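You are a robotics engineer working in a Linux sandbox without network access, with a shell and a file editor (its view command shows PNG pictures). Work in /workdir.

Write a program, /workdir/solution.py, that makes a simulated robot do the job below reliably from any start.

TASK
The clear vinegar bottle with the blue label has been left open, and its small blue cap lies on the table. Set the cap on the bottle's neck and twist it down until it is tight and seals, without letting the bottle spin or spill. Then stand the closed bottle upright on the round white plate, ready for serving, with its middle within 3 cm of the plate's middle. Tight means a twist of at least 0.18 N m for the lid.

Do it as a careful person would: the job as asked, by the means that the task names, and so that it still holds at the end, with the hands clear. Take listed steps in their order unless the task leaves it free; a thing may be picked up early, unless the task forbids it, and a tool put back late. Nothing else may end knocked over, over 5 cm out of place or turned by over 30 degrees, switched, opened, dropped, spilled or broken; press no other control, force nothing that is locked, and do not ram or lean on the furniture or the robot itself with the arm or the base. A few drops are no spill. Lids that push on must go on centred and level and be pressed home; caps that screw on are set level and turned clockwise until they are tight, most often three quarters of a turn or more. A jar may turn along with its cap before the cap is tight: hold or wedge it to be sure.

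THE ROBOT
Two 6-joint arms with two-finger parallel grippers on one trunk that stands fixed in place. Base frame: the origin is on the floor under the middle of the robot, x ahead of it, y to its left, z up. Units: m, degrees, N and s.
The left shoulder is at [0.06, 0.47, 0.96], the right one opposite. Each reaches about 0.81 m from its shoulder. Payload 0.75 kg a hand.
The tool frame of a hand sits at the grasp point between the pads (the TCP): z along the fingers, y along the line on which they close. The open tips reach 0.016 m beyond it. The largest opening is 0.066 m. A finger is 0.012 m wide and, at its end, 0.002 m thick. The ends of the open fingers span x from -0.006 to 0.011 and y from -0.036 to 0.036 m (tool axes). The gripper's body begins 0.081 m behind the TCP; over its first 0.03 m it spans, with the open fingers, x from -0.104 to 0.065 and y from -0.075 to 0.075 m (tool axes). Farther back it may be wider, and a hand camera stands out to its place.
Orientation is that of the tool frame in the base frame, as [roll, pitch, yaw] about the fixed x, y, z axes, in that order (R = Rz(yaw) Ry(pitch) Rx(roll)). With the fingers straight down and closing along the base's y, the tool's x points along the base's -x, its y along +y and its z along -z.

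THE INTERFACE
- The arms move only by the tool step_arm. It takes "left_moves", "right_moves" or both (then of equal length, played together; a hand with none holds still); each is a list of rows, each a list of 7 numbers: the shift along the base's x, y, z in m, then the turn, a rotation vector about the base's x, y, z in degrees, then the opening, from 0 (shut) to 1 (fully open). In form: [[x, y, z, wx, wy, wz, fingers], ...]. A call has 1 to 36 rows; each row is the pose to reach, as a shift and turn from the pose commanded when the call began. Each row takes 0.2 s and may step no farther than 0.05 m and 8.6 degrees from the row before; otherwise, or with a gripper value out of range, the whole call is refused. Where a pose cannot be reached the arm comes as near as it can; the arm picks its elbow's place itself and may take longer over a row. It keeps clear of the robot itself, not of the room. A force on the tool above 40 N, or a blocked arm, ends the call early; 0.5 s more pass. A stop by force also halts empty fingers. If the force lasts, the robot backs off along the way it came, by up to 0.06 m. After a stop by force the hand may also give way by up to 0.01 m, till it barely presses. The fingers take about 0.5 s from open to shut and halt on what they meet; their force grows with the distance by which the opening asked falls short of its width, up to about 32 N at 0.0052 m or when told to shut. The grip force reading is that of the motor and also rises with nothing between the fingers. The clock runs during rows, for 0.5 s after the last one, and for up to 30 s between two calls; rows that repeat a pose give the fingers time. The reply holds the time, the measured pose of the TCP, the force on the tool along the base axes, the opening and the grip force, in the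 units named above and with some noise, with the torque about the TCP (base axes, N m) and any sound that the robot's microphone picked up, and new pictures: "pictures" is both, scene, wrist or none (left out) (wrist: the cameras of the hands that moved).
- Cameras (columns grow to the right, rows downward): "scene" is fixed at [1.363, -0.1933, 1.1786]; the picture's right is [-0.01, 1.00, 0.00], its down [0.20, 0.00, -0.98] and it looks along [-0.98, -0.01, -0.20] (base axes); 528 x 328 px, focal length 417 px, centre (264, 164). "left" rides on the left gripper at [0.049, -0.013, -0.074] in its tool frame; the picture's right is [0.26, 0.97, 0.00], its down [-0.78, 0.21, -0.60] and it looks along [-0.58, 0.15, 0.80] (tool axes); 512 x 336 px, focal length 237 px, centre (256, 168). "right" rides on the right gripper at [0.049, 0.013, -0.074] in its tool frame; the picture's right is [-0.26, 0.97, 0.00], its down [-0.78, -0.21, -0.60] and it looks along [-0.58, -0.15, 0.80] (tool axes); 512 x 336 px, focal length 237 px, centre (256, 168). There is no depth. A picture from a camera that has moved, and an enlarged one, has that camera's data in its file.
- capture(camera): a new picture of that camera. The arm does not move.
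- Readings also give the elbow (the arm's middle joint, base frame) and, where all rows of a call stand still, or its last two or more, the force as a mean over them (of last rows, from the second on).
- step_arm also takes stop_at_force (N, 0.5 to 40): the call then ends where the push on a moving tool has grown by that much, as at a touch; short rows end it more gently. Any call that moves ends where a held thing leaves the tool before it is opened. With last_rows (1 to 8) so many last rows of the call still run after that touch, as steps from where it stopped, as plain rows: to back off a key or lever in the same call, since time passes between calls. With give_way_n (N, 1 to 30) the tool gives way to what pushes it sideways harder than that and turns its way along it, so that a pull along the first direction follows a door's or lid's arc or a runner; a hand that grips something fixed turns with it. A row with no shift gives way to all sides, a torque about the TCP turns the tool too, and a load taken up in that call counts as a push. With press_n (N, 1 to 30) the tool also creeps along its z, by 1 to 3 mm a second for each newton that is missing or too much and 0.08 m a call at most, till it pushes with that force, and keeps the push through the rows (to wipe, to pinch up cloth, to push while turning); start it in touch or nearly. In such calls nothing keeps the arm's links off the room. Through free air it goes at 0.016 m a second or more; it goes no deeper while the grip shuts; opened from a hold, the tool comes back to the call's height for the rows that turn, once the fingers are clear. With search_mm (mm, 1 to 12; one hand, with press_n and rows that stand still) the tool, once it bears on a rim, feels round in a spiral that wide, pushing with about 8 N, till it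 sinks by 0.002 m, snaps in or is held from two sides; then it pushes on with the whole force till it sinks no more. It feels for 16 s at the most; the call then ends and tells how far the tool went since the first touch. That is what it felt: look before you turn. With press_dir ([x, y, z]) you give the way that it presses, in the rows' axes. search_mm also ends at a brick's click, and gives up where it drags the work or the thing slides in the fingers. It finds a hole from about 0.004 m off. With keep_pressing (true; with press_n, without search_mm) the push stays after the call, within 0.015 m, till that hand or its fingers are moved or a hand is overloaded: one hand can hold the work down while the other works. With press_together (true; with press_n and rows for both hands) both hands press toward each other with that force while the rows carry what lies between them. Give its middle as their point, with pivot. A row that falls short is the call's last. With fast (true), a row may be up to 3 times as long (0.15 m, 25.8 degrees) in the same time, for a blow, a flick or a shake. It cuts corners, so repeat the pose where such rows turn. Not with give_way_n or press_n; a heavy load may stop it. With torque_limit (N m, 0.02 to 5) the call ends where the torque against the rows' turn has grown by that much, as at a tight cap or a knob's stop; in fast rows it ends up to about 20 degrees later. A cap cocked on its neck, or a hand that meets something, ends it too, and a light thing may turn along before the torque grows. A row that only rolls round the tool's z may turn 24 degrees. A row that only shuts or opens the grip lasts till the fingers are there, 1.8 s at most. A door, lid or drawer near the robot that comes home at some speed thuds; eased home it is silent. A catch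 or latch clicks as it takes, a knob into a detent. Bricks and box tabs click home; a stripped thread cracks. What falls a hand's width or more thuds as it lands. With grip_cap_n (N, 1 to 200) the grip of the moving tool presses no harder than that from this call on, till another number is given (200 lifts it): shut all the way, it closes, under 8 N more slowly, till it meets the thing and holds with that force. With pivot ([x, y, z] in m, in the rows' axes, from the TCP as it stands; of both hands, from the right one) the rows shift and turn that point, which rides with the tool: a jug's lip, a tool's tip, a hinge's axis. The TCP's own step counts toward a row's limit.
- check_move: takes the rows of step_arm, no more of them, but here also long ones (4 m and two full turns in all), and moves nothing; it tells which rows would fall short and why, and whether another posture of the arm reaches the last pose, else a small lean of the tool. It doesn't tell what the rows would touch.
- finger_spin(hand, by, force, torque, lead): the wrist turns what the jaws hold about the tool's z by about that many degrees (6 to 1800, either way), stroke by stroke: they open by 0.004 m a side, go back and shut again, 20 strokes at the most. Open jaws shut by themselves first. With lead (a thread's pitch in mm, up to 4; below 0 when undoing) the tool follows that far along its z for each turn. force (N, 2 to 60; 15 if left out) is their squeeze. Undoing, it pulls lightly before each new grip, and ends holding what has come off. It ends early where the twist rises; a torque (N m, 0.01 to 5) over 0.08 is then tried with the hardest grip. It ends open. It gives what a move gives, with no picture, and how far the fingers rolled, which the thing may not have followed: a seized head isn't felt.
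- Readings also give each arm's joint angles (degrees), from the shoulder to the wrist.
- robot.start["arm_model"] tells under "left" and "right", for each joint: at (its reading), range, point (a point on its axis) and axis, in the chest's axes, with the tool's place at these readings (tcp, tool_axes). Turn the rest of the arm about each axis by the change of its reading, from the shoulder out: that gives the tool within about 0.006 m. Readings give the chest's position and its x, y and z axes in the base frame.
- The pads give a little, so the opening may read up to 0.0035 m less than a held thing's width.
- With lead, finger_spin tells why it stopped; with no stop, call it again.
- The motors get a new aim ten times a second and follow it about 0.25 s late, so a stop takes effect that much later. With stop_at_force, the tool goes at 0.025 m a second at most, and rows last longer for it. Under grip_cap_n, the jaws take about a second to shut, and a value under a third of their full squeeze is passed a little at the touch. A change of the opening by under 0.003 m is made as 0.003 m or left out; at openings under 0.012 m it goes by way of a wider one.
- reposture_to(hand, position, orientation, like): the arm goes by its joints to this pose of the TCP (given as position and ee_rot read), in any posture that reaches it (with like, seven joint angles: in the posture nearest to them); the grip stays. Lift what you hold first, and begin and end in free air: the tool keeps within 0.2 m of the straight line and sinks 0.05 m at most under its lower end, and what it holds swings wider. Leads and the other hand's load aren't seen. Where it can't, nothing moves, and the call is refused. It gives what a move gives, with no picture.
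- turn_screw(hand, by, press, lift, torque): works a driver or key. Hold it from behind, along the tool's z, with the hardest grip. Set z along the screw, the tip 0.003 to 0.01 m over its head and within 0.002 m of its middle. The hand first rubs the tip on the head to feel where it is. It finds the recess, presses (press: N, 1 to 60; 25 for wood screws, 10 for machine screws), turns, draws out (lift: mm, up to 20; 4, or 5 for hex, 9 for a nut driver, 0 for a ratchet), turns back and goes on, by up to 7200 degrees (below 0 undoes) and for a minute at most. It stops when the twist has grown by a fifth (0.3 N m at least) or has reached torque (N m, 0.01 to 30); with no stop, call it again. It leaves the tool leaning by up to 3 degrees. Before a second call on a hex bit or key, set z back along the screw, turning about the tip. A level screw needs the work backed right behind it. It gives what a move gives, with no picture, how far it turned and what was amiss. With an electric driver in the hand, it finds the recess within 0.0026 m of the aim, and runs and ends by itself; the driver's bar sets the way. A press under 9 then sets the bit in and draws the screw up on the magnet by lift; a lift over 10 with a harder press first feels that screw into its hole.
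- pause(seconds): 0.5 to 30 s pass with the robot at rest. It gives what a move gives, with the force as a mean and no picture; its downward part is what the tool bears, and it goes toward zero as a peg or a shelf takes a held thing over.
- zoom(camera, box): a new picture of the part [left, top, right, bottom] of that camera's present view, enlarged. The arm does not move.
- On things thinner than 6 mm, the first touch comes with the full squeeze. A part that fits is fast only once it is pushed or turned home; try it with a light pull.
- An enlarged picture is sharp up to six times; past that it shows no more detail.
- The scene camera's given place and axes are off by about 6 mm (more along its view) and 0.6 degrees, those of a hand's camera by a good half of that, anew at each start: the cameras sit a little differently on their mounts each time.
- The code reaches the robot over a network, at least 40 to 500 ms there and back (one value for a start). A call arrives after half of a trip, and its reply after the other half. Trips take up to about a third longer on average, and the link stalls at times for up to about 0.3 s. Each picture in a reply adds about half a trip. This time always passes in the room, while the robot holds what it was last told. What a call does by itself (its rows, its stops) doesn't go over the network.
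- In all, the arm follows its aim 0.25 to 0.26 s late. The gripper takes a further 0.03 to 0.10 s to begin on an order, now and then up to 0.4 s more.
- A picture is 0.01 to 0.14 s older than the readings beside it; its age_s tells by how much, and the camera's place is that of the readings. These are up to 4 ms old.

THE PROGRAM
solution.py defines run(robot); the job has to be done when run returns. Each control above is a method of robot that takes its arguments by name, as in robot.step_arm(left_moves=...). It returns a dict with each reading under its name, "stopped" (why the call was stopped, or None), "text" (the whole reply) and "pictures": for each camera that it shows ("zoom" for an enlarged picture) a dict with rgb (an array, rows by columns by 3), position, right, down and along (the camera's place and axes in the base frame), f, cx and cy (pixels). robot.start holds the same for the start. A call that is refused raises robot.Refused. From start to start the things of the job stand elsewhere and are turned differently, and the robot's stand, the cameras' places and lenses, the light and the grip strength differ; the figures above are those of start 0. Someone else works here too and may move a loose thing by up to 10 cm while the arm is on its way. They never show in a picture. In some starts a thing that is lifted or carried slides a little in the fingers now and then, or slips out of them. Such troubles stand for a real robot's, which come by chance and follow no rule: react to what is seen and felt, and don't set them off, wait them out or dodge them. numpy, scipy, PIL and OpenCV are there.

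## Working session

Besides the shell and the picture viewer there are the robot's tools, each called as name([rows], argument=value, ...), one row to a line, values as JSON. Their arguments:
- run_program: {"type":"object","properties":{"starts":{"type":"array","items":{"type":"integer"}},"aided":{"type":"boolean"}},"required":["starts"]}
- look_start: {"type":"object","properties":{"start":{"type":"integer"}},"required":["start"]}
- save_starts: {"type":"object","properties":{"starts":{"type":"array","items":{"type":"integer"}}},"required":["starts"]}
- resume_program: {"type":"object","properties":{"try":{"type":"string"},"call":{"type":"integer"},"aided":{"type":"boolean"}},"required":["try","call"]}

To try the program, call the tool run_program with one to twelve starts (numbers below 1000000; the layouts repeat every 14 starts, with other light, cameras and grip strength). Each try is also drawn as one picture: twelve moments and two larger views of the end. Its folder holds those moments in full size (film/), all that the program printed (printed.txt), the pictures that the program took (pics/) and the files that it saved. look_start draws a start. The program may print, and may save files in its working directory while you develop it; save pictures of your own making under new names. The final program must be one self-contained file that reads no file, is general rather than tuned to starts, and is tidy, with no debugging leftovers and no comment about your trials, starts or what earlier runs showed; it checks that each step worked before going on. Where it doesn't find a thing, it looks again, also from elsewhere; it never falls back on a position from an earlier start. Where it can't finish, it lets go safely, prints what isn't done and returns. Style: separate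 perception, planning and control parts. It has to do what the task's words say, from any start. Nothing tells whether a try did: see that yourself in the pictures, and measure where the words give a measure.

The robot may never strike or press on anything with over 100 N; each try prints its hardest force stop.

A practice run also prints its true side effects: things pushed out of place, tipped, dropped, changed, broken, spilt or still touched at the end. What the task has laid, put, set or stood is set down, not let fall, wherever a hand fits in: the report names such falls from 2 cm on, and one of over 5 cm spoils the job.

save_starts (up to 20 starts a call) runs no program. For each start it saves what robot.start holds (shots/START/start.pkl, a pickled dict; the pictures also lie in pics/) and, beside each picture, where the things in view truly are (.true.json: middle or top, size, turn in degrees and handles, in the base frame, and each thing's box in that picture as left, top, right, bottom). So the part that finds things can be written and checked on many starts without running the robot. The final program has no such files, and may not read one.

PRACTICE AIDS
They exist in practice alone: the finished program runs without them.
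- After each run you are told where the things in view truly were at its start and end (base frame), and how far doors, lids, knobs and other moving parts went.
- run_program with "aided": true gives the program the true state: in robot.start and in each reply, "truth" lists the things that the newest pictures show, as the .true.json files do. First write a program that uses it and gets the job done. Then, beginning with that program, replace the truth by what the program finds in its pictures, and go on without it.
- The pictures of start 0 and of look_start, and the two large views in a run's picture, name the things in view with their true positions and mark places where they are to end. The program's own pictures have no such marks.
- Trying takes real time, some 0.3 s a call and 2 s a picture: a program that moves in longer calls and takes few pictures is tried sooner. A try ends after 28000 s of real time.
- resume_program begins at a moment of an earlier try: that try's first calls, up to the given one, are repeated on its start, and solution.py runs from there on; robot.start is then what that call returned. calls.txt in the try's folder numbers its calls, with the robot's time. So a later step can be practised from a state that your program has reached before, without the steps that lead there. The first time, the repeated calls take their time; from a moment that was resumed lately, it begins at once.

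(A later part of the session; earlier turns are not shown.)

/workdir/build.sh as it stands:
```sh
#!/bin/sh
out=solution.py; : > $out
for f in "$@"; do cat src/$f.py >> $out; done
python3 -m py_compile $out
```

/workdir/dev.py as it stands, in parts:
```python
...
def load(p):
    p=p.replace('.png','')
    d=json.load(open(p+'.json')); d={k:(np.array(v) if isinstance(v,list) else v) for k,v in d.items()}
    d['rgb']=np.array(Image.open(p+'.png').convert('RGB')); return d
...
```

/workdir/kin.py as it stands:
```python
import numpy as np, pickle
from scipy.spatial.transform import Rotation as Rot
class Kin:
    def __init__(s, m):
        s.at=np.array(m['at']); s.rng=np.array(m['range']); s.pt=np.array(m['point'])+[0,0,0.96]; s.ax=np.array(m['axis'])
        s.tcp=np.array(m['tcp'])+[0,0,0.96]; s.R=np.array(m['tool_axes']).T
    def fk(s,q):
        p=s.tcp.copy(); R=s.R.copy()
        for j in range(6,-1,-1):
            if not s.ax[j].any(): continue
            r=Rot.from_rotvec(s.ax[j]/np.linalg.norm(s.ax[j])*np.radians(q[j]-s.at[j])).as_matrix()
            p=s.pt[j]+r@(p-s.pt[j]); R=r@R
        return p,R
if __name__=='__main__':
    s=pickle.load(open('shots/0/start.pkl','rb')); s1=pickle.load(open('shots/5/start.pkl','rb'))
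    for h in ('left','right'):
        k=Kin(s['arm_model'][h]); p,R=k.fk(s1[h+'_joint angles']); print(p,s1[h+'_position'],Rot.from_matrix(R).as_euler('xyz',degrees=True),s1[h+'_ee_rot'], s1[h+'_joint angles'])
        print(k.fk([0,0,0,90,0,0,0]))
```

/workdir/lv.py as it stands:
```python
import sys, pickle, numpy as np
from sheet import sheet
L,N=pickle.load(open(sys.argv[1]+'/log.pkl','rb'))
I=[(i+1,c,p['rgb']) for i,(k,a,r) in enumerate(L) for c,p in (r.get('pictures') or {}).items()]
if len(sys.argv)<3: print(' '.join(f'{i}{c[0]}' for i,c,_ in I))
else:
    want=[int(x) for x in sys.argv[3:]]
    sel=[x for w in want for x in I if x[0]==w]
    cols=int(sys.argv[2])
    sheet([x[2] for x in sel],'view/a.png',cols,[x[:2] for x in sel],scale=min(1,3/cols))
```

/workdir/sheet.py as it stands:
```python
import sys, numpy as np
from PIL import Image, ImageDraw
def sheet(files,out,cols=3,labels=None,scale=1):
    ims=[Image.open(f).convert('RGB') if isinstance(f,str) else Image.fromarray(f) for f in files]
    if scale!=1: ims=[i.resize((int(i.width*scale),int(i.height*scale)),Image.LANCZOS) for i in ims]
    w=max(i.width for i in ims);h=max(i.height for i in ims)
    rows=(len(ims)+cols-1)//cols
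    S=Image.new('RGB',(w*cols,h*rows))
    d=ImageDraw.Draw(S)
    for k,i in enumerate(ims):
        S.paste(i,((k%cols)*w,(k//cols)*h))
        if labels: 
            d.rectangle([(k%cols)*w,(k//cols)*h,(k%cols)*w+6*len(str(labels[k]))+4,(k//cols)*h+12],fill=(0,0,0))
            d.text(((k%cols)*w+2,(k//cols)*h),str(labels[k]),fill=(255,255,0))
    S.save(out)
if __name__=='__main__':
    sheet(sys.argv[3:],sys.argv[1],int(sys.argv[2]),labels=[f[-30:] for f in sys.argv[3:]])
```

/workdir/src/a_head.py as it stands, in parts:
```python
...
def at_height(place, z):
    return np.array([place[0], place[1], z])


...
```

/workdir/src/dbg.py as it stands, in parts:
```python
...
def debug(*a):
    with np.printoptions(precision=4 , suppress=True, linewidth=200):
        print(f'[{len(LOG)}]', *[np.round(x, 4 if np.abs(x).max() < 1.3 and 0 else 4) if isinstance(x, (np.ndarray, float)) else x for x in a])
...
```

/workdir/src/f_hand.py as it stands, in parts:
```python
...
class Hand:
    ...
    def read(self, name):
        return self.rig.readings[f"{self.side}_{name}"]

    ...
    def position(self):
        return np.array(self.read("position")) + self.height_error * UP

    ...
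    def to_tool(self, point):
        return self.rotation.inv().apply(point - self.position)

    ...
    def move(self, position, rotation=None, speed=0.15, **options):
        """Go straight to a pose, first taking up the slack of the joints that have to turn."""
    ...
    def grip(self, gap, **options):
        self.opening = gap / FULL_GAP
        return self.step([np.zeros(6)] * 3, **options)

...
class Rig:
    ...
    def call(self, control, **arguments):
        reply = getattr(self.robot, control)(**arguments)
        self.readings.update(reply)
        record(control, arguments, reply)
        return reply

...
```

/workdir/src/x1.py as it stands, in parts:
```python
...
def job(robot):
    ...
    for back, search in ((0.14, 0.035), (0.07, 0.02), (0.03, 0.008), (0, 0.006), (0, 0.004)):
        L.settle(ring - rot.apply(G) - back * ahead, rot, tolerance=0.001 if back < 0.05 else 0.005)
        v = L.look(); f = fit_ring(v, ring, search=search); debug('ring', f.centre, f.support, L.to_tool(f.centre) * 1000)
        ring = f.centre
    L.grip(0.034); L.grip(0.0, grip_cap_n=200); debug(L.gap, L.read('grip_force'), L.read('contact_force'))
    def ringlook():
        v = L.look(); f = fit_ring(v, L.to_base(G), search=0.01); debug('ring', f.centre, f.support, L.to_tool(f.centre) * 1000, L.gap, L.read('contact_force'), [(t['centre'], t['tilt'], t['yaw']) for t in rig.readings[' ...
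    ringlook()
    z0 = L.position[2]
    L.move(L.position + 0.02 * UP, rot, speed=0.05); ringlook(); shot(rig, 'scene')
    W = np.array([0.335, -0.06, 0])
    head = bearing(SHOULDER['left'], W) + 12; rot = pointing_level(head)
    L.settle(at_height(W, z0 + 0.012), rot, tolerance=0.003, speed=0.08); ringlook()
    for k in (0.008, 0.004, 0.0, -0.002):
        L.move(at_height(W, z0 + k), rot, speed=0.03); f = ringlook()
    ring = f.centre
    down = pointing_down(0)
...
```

```bash
cd /workdir; python3 lv.py runs/005_start2 3 23 26 28 33 41 61 62 69 70 77 92 97; grep -A3 "^\[2[67]\] ring\|^\[3[0-9]\]   move\|^\[6[3-8]\]   move" runs/005_start2/printed.txt | grep move | cut -c1-200
```

```text
[27]   move left [0.4348 0.0165 0.9691] err [ -1.9   0.3 -19.6] [-1.9532 -1.2637 -0.3637] [7.1, -9.2, -16.6] None
[30]   move left [ 0.335  -0.06    0.9611] err [ 0.1     3.1    14.6475] [0.4105 0.0393 0.1146] [-3.5, 9.5, -4.7] None
[31]   move left [ 0.335  -0.06    0.9611] err [0.4    0.6    8.7475] [1.2425 0.7294 0.071 ] [-5.6, 14.6, 0.9] None
[32]   move left [ 0.335  -0.06    0.9611] err [0.1    0.2    2.5475] [ 0.128   0.0665 -0.3963] [-5.6, 16.6, 1.0] None
[34]   move left [ 0.335  -0.06    0.9571] err [1.9    0.5    6.3475] [ 0.8619  0.4569 -0.0535] [0.3, -2.1, 5.9] None
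[36]   move left [ 0.335  -0.06    0.9531] err [ 0.8     0.6    10.2475] [ 0.9441  0.9941 -0.0333] [1.0, 3.8, 11.2] None
[38]   move left [ 0.335  -0.06    0.9491] err [ 2.4    -2.     14.0475] [ 0.9273  0.8164 -0.3395] [-1.1, 10.1, 13.8] None
[40]   move left [ 0.335  -0.06    0.9471] err [ 1.5    -1.7    15.8475] [1.8674 1.4232 0.1188] [5.9, -7.9, 22.1] None
[63]   move right [ 0.388  -0.1983  0.8197] err [2.2 2.6 1.5] [ 0.0424 -0.0563  0.1145] [-0.1, -1.1, -9.2] None
[66]   move right [ 0.3902 -0.1957  1.04  ] err [ 6.8     7.7    -1.5071] [-0.0258 -0.3441  0.0917] [0.3, -0.2, -7.7] None
[67]   move right [ 0.34   -0.0679  1.0367] err [ 0.1253 -2.7485 15.3918] [-1.1084  1.9537  0.4172] [-12.0, -18.3, -10.2] None
[68]   move right [ 0.34   -0.0679  1.0367] err [ 0.1253  0.0515 -0.0082] [-0.1321 -0.1404 -0.1042] [-10.6, -16.5, -6.4] None
```

View /workdir/view/a.png

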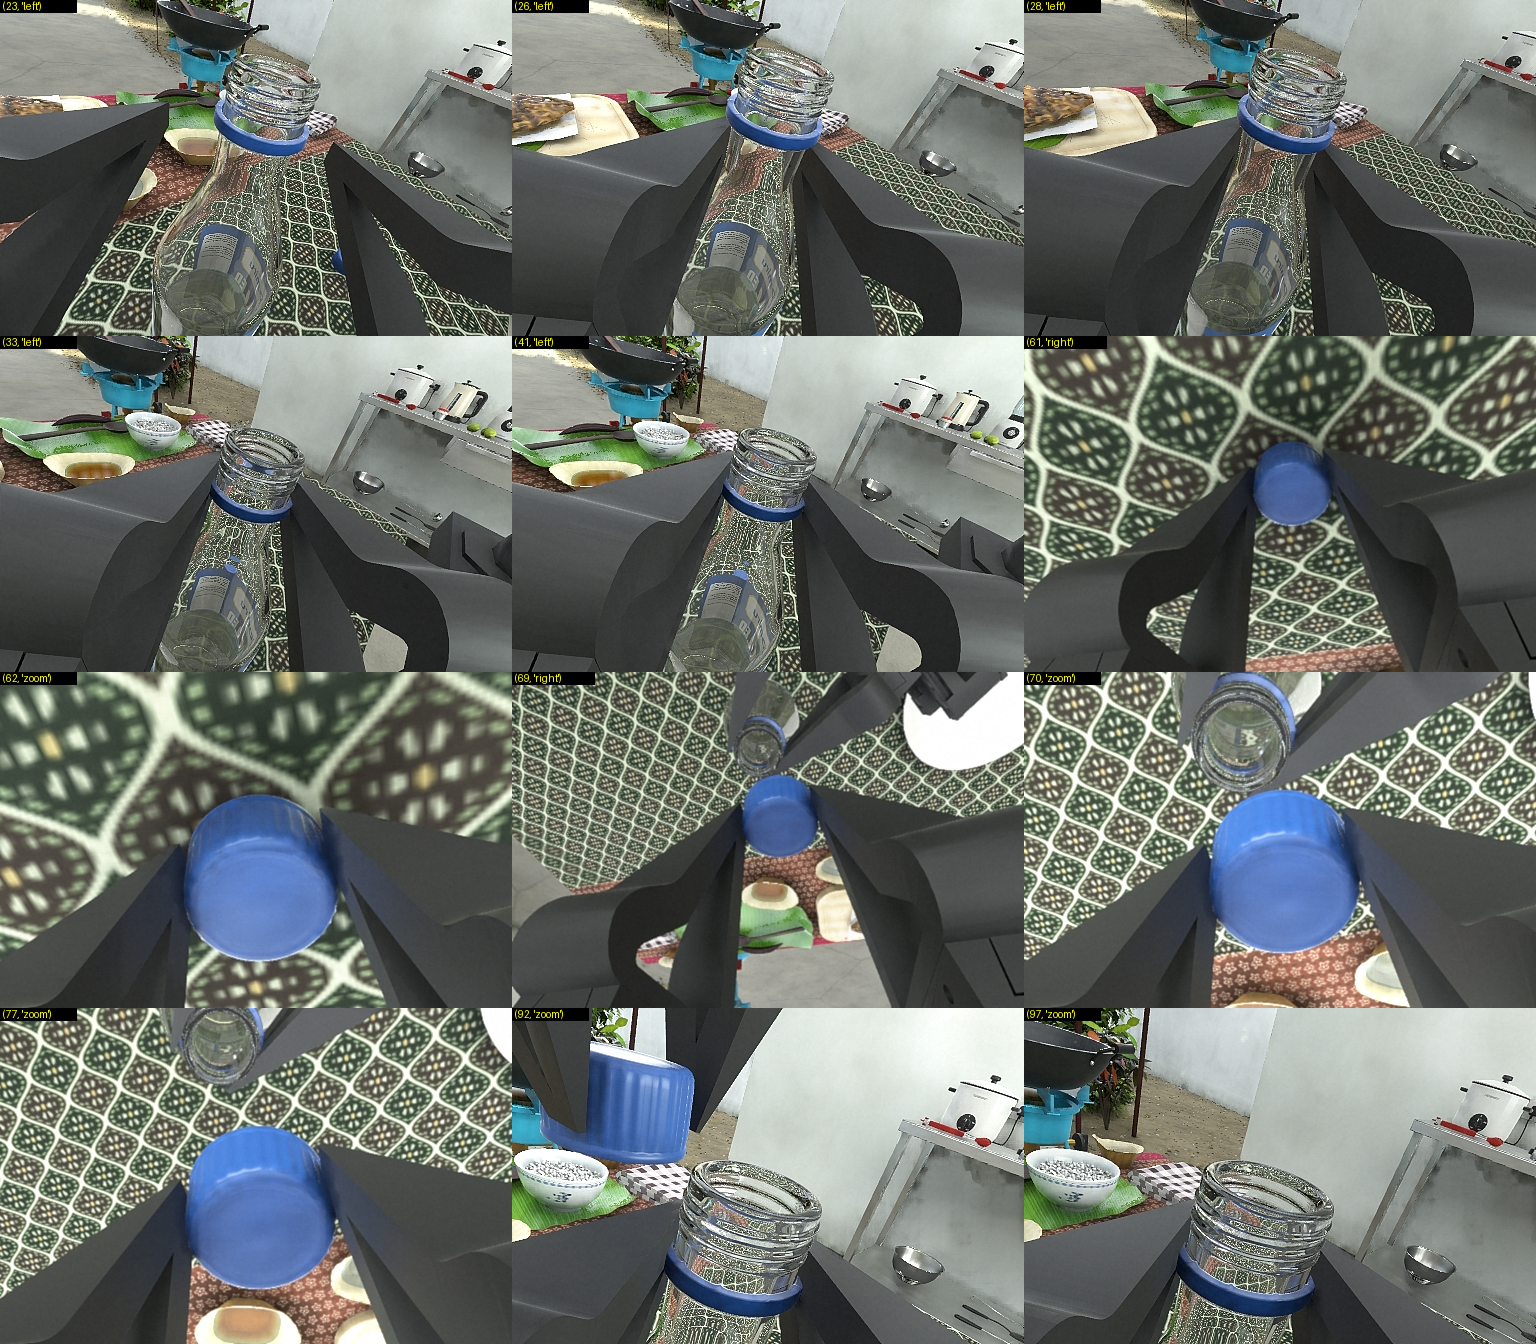

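```bash
cd /workdir; cat > t1.py <<'E'
import pickle, numpy as np, cv2
from kin import *
from scipy import optimize
np.set_printoptions(suppress=True,precision=2,linewidth=200)
M,log=pickle.load(open('runs/004_start2/log.pkl','rb'))
K={h:Kin(M[h]) for h in M}
J=[0,1,3,4,5,6]
def jac(k,q):
    p0,R0=k.fk(q); cols=[]
    for j in J:
        q1=q.copy(); q1[j]+=0.01; a,B=k.fk(q1)
        cols.append(np.r_[a-p0,Rot.from_matrix(B@np.linalg.inv(R0)).as_rotvec()]/np.radians(0.01))
    return np.array(cols).T
rows=[]
for h,p,R,r in log:
    q0=np.array(r[h+'_joint angles']); Jm=jac(K[h],q0)
    dp=p-r[h+'_position']; dR=Rot.from_matrix(R)*Rot.from_euler('xyz',r[h+'_ee_rot'],degrees=True).inv()
    x=np.degrees(np.linalg.solve(Jm,np.r_[dp,dR.as_rotvec()]))
    tau=-Jm.T@np.r_[r[h+'_contact_force'],r[h+'_torque']]
    rows.append(np.r_[x,tau])
rows=np.array(rows)
for a,b in [(0,85),(85,170),(171,256)]:
    print()
    for j in range(6):
        x,t=rows[a:b,j],rows[a:b,6+j]; c=np.polyfit(x,t,1)
        print(j,'kp Nm/deg, off',c,'res',np.std(t-np.polyval(c,x)).round(3),'tau pct',np.percentile(t,[3,12,88,97]),'x',np.percentile(x,[3,12,88,97]))
E
python3 t1.py
```

```text
0 kp Nm/deg, off [1.7  0.01] res 0.268 tau pct [-0.66 -0.46  0.47  0.83] x [-0.25 -0.2   0.19  0.32]
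1 kp Nm/deg, off [-0.74 -0.32] res 1.426 tau pct [-2.39 -1.97  1.89  2.26] x [-1.45 -1.34  0.69  0.81]
2 kp Nm/deg, off [8.87 3.77] res 1.778 tau pct [-5.5  -5.35  5.06  5.54] x [-1.07 -0.99  0.14  0.2 ]
3 kp Nm/deg, off [-0.05  0.04] res 0.164 tau pct [-0.23 -0.15  0.21  0.42] x [-0.36 -0.17  0.08  0.14]
4 kp Nm/deg, off [-6.3   0.99] res 1.948 tau pct [-3.36 -3.16  3.54  3.73] x [-0.24 -0.18  0.52  0.64]
5 kp Nm/deg, off [ 0.18 -0.02] res 0.023 tau pct [-0.06 -0.05  0.05  0.06] x [-0.14 -0.1   0.31  0.36]

0 kp Nm/deg, off [ 1.62 -0.36] res 0.26 tau pct [-0.64 -0.5   0.42  0.57] x [-0.03  0.03  0.4   0.49]
1 kp Nm/deg, off [ 0.58 -0.71] res 1.341 tau pct [-2.98 -2.28  1.32  2.23] x [-0.66 -0.59  1.3   1.35]
2 kp Nm/deg, off [ 8.56 10.07] res 1.185 tau pct [-4.82 -4.24  4.29  4.66] x [-1.7  -1.61 -0.74 -0.66]
3 kp Nm/deg, off [0.05 0.05] res 0.136 tau pct [-0.2  -0.12  0.2   0.26] x [-0.86 -0.58 -0.28 -0.17]
4 kp Nm/deg, off [-3.76  1.9 ] res 1.262 tau pct [-2.39 -2.08  2.47  2.66] x [0.05 0.16 0.78 1.  ]
5 kp Nm/deg, off [0.02 0.01] res 0.05 tau pct [-0.07 -0.05  0.08  0.11] x [0.07 0.21 0.78 1.03]

0 kp Nm/deg, off [ 4.53 -0.01] res 0.753 tau pct [-1.62 -1.3   1.04  1.58] x [-0.25 -0.18  0.11  0.16]
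1 kp Nm/deg, off [3.79 3.08] res 0.47 tau pct [-5.42 -5.02  2.7   3.09] x [-2.23 -2.05 -0.07 -0.01]
2 kp Nm/deg, off [3.22 0.15] res 1.159 tau pct [-3.03 -2.03  1.57  1.97] x [-0.65 -0.6   0.31  0.37]
3 kp Nm/deg, off [-0.54 -0.08] res 0.524 tau pct [-0.96 -0.85  0.62  0.73] x [-0.53 -0.41 -0.    0.18]
4 kp Nm/deg, off [-1.23  0.82] res 1.24 tau pct [-1.5  -1.14  2.14  2.28] x [-0.17  0.07  0.62  0.68]
5 kp Nm/deg, off [ 0. -0.] res 0.025 tau pct [-0.05 -0.03  0.02  0.05] x [-0.37 -0.24  0.25  0.46]
```

```bash
cd /workdir; python3 - <<'E'
s=open('src/x1.py').read()
a=s.index("    z0 = L.position[2]")
s=s[:a]+'''    z0 = L.position[2]; p0 = L.position
    for k in range(4):
        L.move(at_height(p0, z0 + 0.025), rot, speed=0.04); ringlook()
    for k in range(2):
        r = rig.call('pause', seconds=5); ringlook(); debug(r['left_mean force'] if 'left_mean force' in r else r['left_contact_force'])
    for k in (1, -1, 1, 0):
        L.move(at_height(p0 + [-0.03 * abs(k), 0.03 * k, 0], z0 + 0.025), rot, speed=0.05); ringlook()
    for k in (0.015, 0.008, 0.004, 0.0, -0.002):
        L.move(at_height(p0, z0 + k), rot, speed=0.03); f = ringlook()
    L.grip(0.066); ringlook()
'''
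s=s.replace("search=0.01); debug('ring', f.centre, f.support, L.to_tool(f.centre) * 1000, L.gap,","search=0.02); debug('held', L.position[2], f.support, np.round(L.to_tool(f.centre) * 1000, 1), L.gap, L.read('grip_force'),")
open('src/x2.py','w').write(s)
E
./build.sh a_head dbg b_view c_fit f_hand x2
```

```text
(no output)
```

run_program(starts=[2,12,1], aided=true)

```text
start 2: the program ran to its end; ended at 95 s after 59 calls; force stops 0; side effects: none; picture: runs/006_start2/film.png
truly, at the start (base frame, m): vinegar bottle middle [0.425, -0.003, 0.866], turned -37.0 degrees; side plate middle [0.366, 0.193, 0.76], turned 160.0 degrees; lid middle [0.39, -0.2, 0.759], turned -90.0 degrees
truly, at the end (base frame, m): vinegar bottle middle [0.429, -0.004, 0.866], turned -38.0 degrees; side plate middle [0.366, 0.193, 0.76], turned 160.0 degrees; water cup middle [0.618, -0.003, 0.774], turned -122.0 degrees; lid middle [0.39, -0.2, 0.759], turned -90.0 degrees; tamarind cup middle [0.633, 0.162, 0.772], turned -104.0 degrees; palm syrup cup middle [0.662, -0.146, 0.77], turned -110.0 degrees; garlic cup middle [0.626, 0.27, 0.77], turned 28.0 degrees; small banana leaf middle [0.772, 0.155, 0.771], its own corners [[0.715, 0.247, 0.775], [0.714, 0.07, 0.774], [0.828, 0.065, 0.77], [0.838, 0.241, 0.77]], 100% lying open; crispy fried fish middle [0.813, 0.15, 0.788], turned -95.0 degrees; chopping board middle [0.79, 0.156, 0.76], turned -91.0 degrees
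41] look left [ 3.6021 -4.649  -3.778 ] 4.2813
[41] held 0.9786 0.6034 [16.   0.3  1.9] 0.0242 33.0 [9.3, -14.1, -17.4] [([0.395, 0.021, 0.895], 2, -38.0)]
[42]   move left [ 0.4046 -0.0146  0.9748] err [-0.9    1.4    2.019] [-0.295   0.3791  0.4369] [-6.2, 15.5, -0.2] None
[43] look left [ 3.6516 -4.9053 -3.3527] 5.6579
[43] held 0.9782 0.7056 [15.7  0.5  2.4] 0.0242 33.1 [-6.2, 15.5, -0.2] [([0.397, -0.032, 0.894], 2, -38.0)]
[44]   move left [0.4046 0.0454 0.9748] err [ 3.1    -0.6    -2.2045] [-0.3238 -0.1934 -0.4079] [8.7, -16.4, -16.5] None
[45] look left [ 3.6094 -4.6039 -3.7506] 4.3424
[45] held 0.9712 0.7114 [16.3  0.3  2. ] 0.0242 32.7 [8.7, -16.4, -16.5] [([0.399, 0.026, 0.888], 1, -38.0)]
[46]   move left [0.4346 0.0154 0.9748] err [-1.1     0.7     3.8801] [0.2681 0.1431 0.1255] [-9.9, 13.4, -0.2] None
[47] look left [ 3.7999 -4.7961 -3.5476] 4.8911
[47] held 0.9792 0.6208 [15.8  0.3  2.2] 0.0242 33.3 [-9.9, 13.4, -0.2] [([0.426, -0.004, 0.895], 2, -38.0)]
[48]   move left [0.4346 0.0154 0.9648] err [-0.5    -0.3     2.6288] [0.388  0.3383 0.1347] [-7.2, 10.8, 1.7] None
[49] look left [ 3.7138 -4.7165 -3.5997] 4.4917
[49] held 0.967 0.6442 [15.8  0.3  2.3] 0.0242 32.6 [-7.2, 10.8, 1.7] [([0.427, -0.006, 0.884], 2, -38.0)]
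[50]   move left [0.4346 0.0154 0.9578] err [1.2    0.7    1.5294] [ 0.292   0.3626 -0.2172] [-7.0, 11.3, 1.8] None
[51] look left [ 3.7431 -4.6473 -3.6907] 4.5255
[51] held 0.9593 0.626 [15.8  0.3  2.3] 0.0242 33.1 [-7.0, 11.3, 1.8] [([0.428, -0.004, 0.876], 2, -38.0)]
[52]   move left [0.4346 0.0154 0.9538] err [-0.8    -1.7     0.8632] [ 0.2014 -0.1401  0.2543] [-4.3, 7.2, 1.2] None
[53] look left [ 3.7258 -4.7057 -3.764 ] 4.3577
[53] held 0.9545 0.6609 [16.1  0.3  1.9] 0.0242 33.1 [-4.3, 7.2, 1.2] [([0.425, -0.007, 0.871], 2, -38.0)]
[54]   move left [0.4346 0.0154 0.9498] err [0.8    1.9    0.5954] [ 0.1373 -0.2699 -0.0789] [1.4, -2.8, 2.9] None
[55] look left [ 3.6931 -4.6585 -3.6128] 4.4793
[55] held 0.9505 0.6755 [16.2  0.2  1.9] 0.0242 32.9 [1.4, -2.8, 2.9] [([0.427, -0.003, 0.867], 1, -37.0)]
[56]   move left [0.4346 0.0154 0.9478] err [ 0.3    -0.5     2.6169] [ 0.1002  0.6509 -0.2034] [-7.5, 13.4, 5.1] None
[57] look left [ 3.6663 -4.6138 -3.6122] 4.4951
[57] held 0.9504 0.6074 [16.   0.4  2.6] 0.0242 32.6 [-7.5, 13.4, 5.1] [([0.426, -0.004, 0.867], 1, -38.0)]
[59] look left [ 3.643  -4.6612 -3.6815] 4.3401
[59] held 0.9522 0.7771 [13.8 -5.7  4.8] 0.0659 0.1 [-5.8, 10.1, 4.6] [([0.429, -0.004, 0.866], 0, -38.0)]

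start 12: the program ran to its end; ended at 76 s after 62 calls; force stops 0; side effects: none; picture: runs/006_start12/film.png
truly, at the start (base frame, m): vinegar bottle middle [0.392, 0.006, 0.866], turned -66.0 degrees; side plate middle [0.304, 0.182, 0.76], turned -171.0 degrees; lid middle [0.39, -0.15, 0.759], turned -90.0 degrees; cap middle [0.637, 0.471, 1.034], turned -90.0 degrees
truly, at the end (base frame, m): vinegar bottle middle [0.397, 0.004, 0.866], turned -69.0 degrees; side plate middle [0.304, 0.182, 0.76], turned -171.0 degrees; lid middle [0.39, -0.15, 0.759], turned -90.0 degrees; water cup middle [0.618, 0.047, 0.774], turned -122.0 degrees; palm syrup cup middle [0.662, -0.096, 0.77], turned -110.0 degrees; tamarind cup middle [0.633, 0.212, 0.772], turned -104.0 degrees; garlic cup middle [0.625, 0.32, 0.77], turned 28.0 degrees
[8.7, -13.0, -15.4] None
[44] look left [-0.3274  1.4304 -0.2068] -0.6337
[44] held 0.9802 0.7 [15.7  0.   2.3] 0.0242 33.1 [8.7, -13.0, -15.4] [([0.365, 0.034, 0.895], 2, -68.0)]
[45]   move left [ 0.3638 -0.0202  0.9754] err [ 0.3   -0.3    2.727] [ 0.1556  0.361  -0.0118] [-6.2, 15.3, -1.0] None
[46] look left None -0.6337
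[46] held 0.9782 0.703 [15.7 -0.1  2.1] 0.0242 33.2 [-6.2, 15.3, -1.0] [([0.365, -0.025, 0.893], 2, -68.0)]
[47]   move left [0.3638 0.0398 0.9754] err [ 1.9    0.7   -1.273] [-0.3261 -0.3039 -0.4039] [6.9, -14.8, -15.5] None
[48] look left [-0.3327  1.3997 -0.0581] -0.7055
[48] held 0.9741 0.7402 [15.9 -0.   2.2] 0.0242 32.8 [6.9, -14.8, -15.5] [([0.366, 0.037, 0.889], 2, -67.0)]
[49]   move left [0.3938 0.0098 0.9754] err [-1.1     0.      3.0552] [ 0.0988 -0.1208  0.1417] [-8.7, 12.5, -1.2] None
[50] look left [-0.2599  1.3788 -0.271 ] 0.2258
[50] held 0.9794 0.6859 [15.7  0.   2.3] 0.0242 33.3 [-8.7, 12.5, -1.2] [([0.393, 0.005, 0.893], 2, -68.0)]
[51]   move left [0.3938 0.0098 0.9654] err [1.6    0.5    1.3865] [ 0.4176  0.2123 -0.0501] [-6.2, 10.5, 0.8] None
[52] look left [-0.2188  1.4704 -0.2362] 0.3387
[52] held 0.9669 0.6359 [15.8  0.1  2.2] 0.0242 32.7 [-6.2, 10.5, 0.8] [([0.396, 0.006, 0.881], 3, -68.0)]
[53]   move left [0.3938 0.0098 0.9584] err [-3.4    -0.4    -0.8006] [0.2794 0.0286 0.317 ] [1.8, -2.7, -1.9] None
[54] look left [-0.3286  1.4506 -0.129 ] -1.0987
[54] held 0.9562 0.6929 [13.8 -0.1 -0.1] 0.0235 32.6 [1.8, -2.7, -1.9] [([0.391, 0.006, 0.87], 3, -69.0)]
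[55]   move left [0.3938 0.0098 0.9544] err [ 0.8    0.2   -0.338] [-0.356  -0.0048  0.2179] [-7.7, 12.2, 1.1] None
[56] look left [-0.3981  1.443  -0.0542] -1.8913
[56] held 0.9533 0.744 [14.  -0.  -0.1] 0.0237 32.5 [-7.7, 12.2, 1.1] [([0.395, 0.008, 0.867], 2, -69.0)]
[57]   move left [0.3938 0.0098 0.9504] err [0.7    0.5    2.8694] [ 0.3765  0.2548 -0.5671] [-4.5, 12.5, 3.5] None
[58] look left [-0.3937  1.4404 -0.0722] -1.7481
[58] held 0.9535 0.7335 [13.9 -0.   0. ] 0.0237 32.9 [-4.5, 12.5, 3.5] [([0.394, 0.007, 0.867], 2, -69.0)]
[59]   move left [0.3938 0.0098 0.9484] err [ 1.     -0.1     4.9126] [ 0.6596  0.4403 -0.0532] [0.1, -0.7, 3.9] None
[60] look left [-0.3891  1.4272 -0.1386] -1.6003
[60] held 0.9535 0.7232 [13.9  0.   0.2] 0.0235 32.7 [0.1, -0.7, 3.9] [([0.394, 0.007, 0.867], 2, -69.0)]
[62] look left [-0.5086  1.3451  0.009 ] -2.9998
[62] held 0.9521 0.8505 [13.2  0.8  9. ] 0.0659 0.0 [1.4, 0.2, -1.3] [([0.397, 0.004, 0.866], 0, -69.0)]

start 1: the program ran to its end; ended at 80 s after 58 calls; force stops 0; side effects: none; picture: runs/006_start1/film.png
truly, at the start (base frame, m): vinegar bottle middle [0.375, 0.007, 0.866], turned 137.0 degrees; side plate middle [0.401, 0.299, 0.76], turned -30.0 degrees; lid middle [0.44, -0.15, 0.759], turned -90.0 degrees
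truly, at the end (base frame, m): vinegar bottle middle [0.381, 0.003, 0.866], turned 137.0 degrees; side plate middle [0.401, 0.299, 0.76], turned -30.0 degrees; lid middle [0.44, -0.15, 0.759], turned -90.0 degrees; water cup middle [0.668, 0.047, 0.774], turned -122.0 degrees; palm syrup cup middle [0.712, -0.096, 0.77], turned -110.0 degrees; tamarind cup middle [0.683, 0.212, 0.772], turned -104.0 degrees
698
[38] held 0.9775 0.7268 [12.9  0.2  1.9] 0.0239 28.6 [-0.2, 0.3, -3.7] [([0.379, 0.009, 0.891], 2, 137.0)]
[38] [0.02, -0.03, -3.03]
[39]   move left [0.3533 0.0367 0.9779] err [-1.9 -4.2  2.4] [ 0.2618 -0.2942  0.3165] [8.9, -13.6, -15.9] None
[40] look left None -11.5698
[40] held 0.9803 0.6853 [12.9  0.2  1.9] 0.0239 29.2 [8.9, -13.6, -15.9] [([0.344, 0.03, 0.894], 2, 136.0)]
[41]   move left [ 0.3533 -0.0233  0.9779] err [-0.4  0.7  4.6] [0.4105 0.1467 0.2226] [-5.8, 15.1, -1.2] None
[42] look left None -11.5698
[42] held 0.9825 0.6784 [12.7  0.3  2.1] 0.0239 29.3 [-5.8, 15.1, -1.2] [([0.346, -0.026, 0.896], 2, 136.0)]
[43]   move left [0.3533 0.0367 0.9779] err [ 1.8  0.4 -2.3] [-0.2461 -0.0446 -0.1676] [5.6, -14.2, -15.7] None
[44] look left None -11.5698
[44] held 0.9756 0.7692 [12.9  0.3  2.1] 0.0239 28.4 [5.6, -14.2, -15.7] [([0.348, 0.036, 0.89], 2, 137.0)]
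[45]   move left [0.3833 0.0067 0.9779] err [-0.7  0.1  3.6] [ 0.0422  0.2339 -0.2678] [-8.4, 12.8, -0.5] None
[46] look left None -11.5698
[46] held 0.9815 0.7238 [12.7  0.4  2.2] 0.0239 28.4 [-8.4, 12.8, -0.5] [([0.376, 0.005, 0.895], 2, 137.0)]
[47]   move left [0.3833 0.0067 0.9679] err [-0.2  1.1  1.3] [ 0.3322 -0.2222  0.3165] [1.3, -2.2, 2.9] None
[48] look left None -11.5698
[48] held 0.9692 0.6691 [12.9  0.2  1.9] 0.0239 29.2 [1.3, -2.2, 2.9] [([0.376, 0.006, 0.883], 2, 137.0)]
[49]   move left [0.3833 0.0067 0.9609] err [-0.6 -1.1 -0.4] [-0.3316  0.1605 -0.1615] [-4.4, 13.1, 2.4] None
[50] look left None -11.5698
[50] held 0.9605 0.768 [12.9  0.2  2. ] 0.0239 29.2 [-4.4, 13.1, 2.4] [([0.376, 0.004, 0.874], 2, 137.0)]
[51]   move left [0.3833 0.0067 0.9569] err [ 0.6  0.7 -0.3] [0.4548 0.0974 0.2206] [0.4, -2.6, 2.4] None
[52] look left None -11.5698
[52] held 0.9566 0.7278 [12.9  0.1  1.8] 0.0239 28.9 [0.4, -2.6, 2.4] [([0.377, 0.005, 0.87], 2, 137.0)]
[53]   move left [0.3833 0.0067 0.9529] err [-0.2 -0.7  0.9] [-0.1185  0.3743 -0.2615] [-6.3, 12.0, 1.2] None
[54] look left None -11.5698
[54] held 0.9538 0.7531 [13.   0.2  1.8] 0.0239 29.0 [-6.3, 12.0, 1.2] [([0.377, 0.005, 0.867], 2, 137.0)]
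[55]   move left [0.3833 0.0067 0.9509] err [1.3 0.5 2.9] [0.3972 0.161  0.1232] [2.2, -4.8, 4.0] None
[56] look left None -11.5698
[56] held 0.9538 0.7185 [12.9  0.2  1.8] 0.0239 28.7 [2.2, -4.8, 4.0] [([0.378, 0.006, 0.867], 2, 137.0)]
[58] look left [ 2.4824  2.4464 -0.2933] -11.3667
[58] held 0.9537 0.821 [12.9 -0.2  9.1] 0.0658 0.1 [1.0, -4.7, -0.2] [([0.381, 0.003, 0.866], 0, 137.0)]
```

```bash
cd /workdir; for s in 2 12 1; do grep "held\|\] ring" runs/006_start$s/printed.txt | cut -c1-150 | head -13; echo; done; grep "look" runs/006_start1/printed.txt | head -9
```

```text
[6] ring [0.4427 0.008  0.9646] 0.8212 [ 17.9853 -22.3111 151.4019]
[9] ring [0.4403 0.0104 0.9647] 0.7652 [15.6944 -1.6403 69.5213]
[12] ring [0.4373 0.0142 0.9658] 0.7368 [16.1262 -0.6079 27.8747]
[18] ring [0.4372 0.0143 0.966 ] 0.8238 [16.0914  3.2713  2.764 ]
[24] ring [0.4371 0.0145 0.9661] 0.7985 [14.6098 -0.4     2.9993]
[27] held 0.9498 0.6914 [16.5  0.4  2.4] 0.0242 32.7 [-3.4, 4.9, 1.4] [([0.425, -0.004, 0.867], 0, -38.0)]
[29] held 0.9589 0.6426 [16.6  0.3  1.9] 0.0242 33.2 [7.9, -11.2, -16.0] [([0.425, -0.001, 0.875], 1, -37.0)]
[31] held 0.9709 0.6223 [16.   0.3  2.1] 0.0242 32.5 [2.6, -5.2, -15.6] [([0.428, -0.002, 0.887], 1, -37.0)]
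[33] held 0.9754 0.647 [15.9  0.3  2.2] 0.0242 33.0 [-0.7, 1.5, -18.0] [([0.425, -0.008, 0.891], 2, -38.0)]
[35] held 0.9767 0.6828 [16.   0.3  2.1] 0.0242 32.7 [9.6, -15.5, -15.5] [([0.43, -0.002, 0.892], 2, -37.0)]
[37] held 0.9781 0.6386 [15.7  0.4  2.5] 0.0242 32.7 [5.4, -8.9, -14.8] [([0.429, -0.002, 0.894], 2, -37.0)]
[39] held 0.9794 0.6295 [15.7  0.3  2.4] 0.0242 33.1 [4.1, -6.7, -13.9] [([0.43, -0.001, 0.896], 2, -37.0)]
[41] held 0.9786 0.6034 [16.   0.3  1.9] 0.0242 33.0 [9.3, -14.1, -17.4] [([0.395, 0.021, 0.895], 2, -38.0)]

[6] ring [0.3962 0.0048 0.9656] 0.9389 [ 19.0178  -0.1211 151.1299]
[9] ring [0.395  0.0059 0.9659] 0.8293 [18.5034 -2.0833 71.2114]
[15] ring [0.3958 0.0047 0.9652] 0.7489 [13.8805 -3.435  36.2194]
[21] ring [0.3951 0.0058 0.9651] 0.9561 [15.0869 -0.2557  2.2154]
[27] ring [0.3952 0.006  0.9656] 0.9546 [15.6849  2.1322  3.2448]
[30] held 0.9504 0.8264 [16.4 -0.2  3.2] 0.0244 32.8 [0.3, -1.5, 4.6] [([0.393, 0.007, 0.867], 1, -66.0)]
[32] held 0.9556 0.7957 [16.1  0.1  2.6] 0.0242 33.0 [4.0, -9.3, -18.5] [([0.392, 0.009, 0.872], 1, -67.0)]
[34] held 0.9756 0.6819 [15.8 -0.   2.3] 0.0242 32.9 [3.0, -7.6, -15.7] [([0.394, 0.005, 0.891], 2, -68.0)]
[36] held 0.9769 0.67 [15.6  0.   2.4] 0.0242 32.9 [-2.0, 1.8, -2.8] [([0.396, 0.006, 0.892], 2, -68.0)]
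[38] held 0.9776 0.6225 [15.6 -0.   2.4] 0.0242 32.8 [-1.6, 4.1, -0.8] [([0.393, 0.004, 0.893], 3, -68.0)]
[40] held 0.9778 0.6359 [15.6  0.   2.4] 0.0242 32.6 [-0.6, 3.8, -2.4] [([0.393, 0.004, 0.893], 3, -68.0)]
[42] held 0.9773 0.631 [15.6  0.   2.3] 0.0242 32.8 [-1.3, 2.9, -3.0] [([0.393, 0.003, 0.893], 3, -68.0)]
[44] held 0.9802 0.7 [15.7  0.   2.3] 0.0242 33.1 [8.7, -13.0, -15.4] [([0.365, 0.034, 0.895], 2, -68.0)]

[6] ring [0.39   0.0007 0.9655] 0.8593 [ 25.3174  -0.4576 160.3281]
[9] ring [0.3857 0.0048 0.9663] 0.9235 [17.6058 -0.5284 66.0063]
[11] ring [0.3857 0.0048 0.9663] 0.9591 [17.4431  0.107  32.9812]
[17] ring [0.3853 0.0052 0.9662] 0.8509 [14.305   0.1135  1.9212]
[23] ring [0.3853 0.0055 0.9663] 0.8264 [13.6252 -0.9392  3.0326]
[26] held 0.9529 0.7629 [13.2  0.3  3.2] 0.0239 28.9 [-4.3, 9.8, 2.7] [([0.375, 0.007, 0.867], 0, 137.0)]
[28] held 0.9575 0.8128 [13.1  0.4  2.6] 0.0239 28.9 [5.2, -10.9, -18.8] [([0.373, 0.007, 0.871], 1, 136.0)]
[30] held 0.977 0.7352 [12.9  0.2  2.1] 0.0239 29.2 [1.1, -5.1, -14.4] [([0.377, 0.007, 0.891], 1, 137.0)]
[32] held 0.9815 0.6775 [12.7  0.3  2.2] 0.0239 29.2 [-4.4, 7.7, -3.1] [([0.375, 0.001, 0.895], 2, 136.0)]
[34] held 0.9806 0.6432 [12.9  0.2  1.8] 0.0239 28.8 [0.4, -2.5, -1.4] [([0.38, 0.007, 0.894], 2, 137.0)]
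[36] held 0.9785 0.704 [12.9  0.2  1.8] 0.0239 29.3 [1.0, -0.6, -3.1] [([0.38, 0.008, 0.892], 2, 137.0)]
[38] held 0.9775 0.7268 [12.9  0.2  1.9] 0.0239 28.6 [-0.2, 0.3, -3.7] [([0.379, 0.009, 0.891], 2, 137.0)]
[40] held 0.9803 0.6853 [12.9  0.2  1.9] 0.0239 29.2 [8.9, -13.6, -15.9] [([0.344, 0.03, 0.894], 2, 136.0)]

[0] look left [-2.6208 -1.4204  0.0306] 0.8604
[0] look right [1.2696 0.1302 3.1413] 1.2818
[4] look left [ 1.2529  1.4563 -2.7848] -6.8988
[6] look left [ 2.4942  2.353  -0.189 ] -11.6467
[9] look left [ 2.4456  2.2562 -0.2246] -10.7574
[11] look left [ 2.5448  2.4064 -0.2195] -12.2152
[17] look left [ 2.4337  2.4034 -0.4407] -11.7131
[23] look left [ 2.3934  2.418  -0.2988] -11.5698
[26] look left None -11.5698
```

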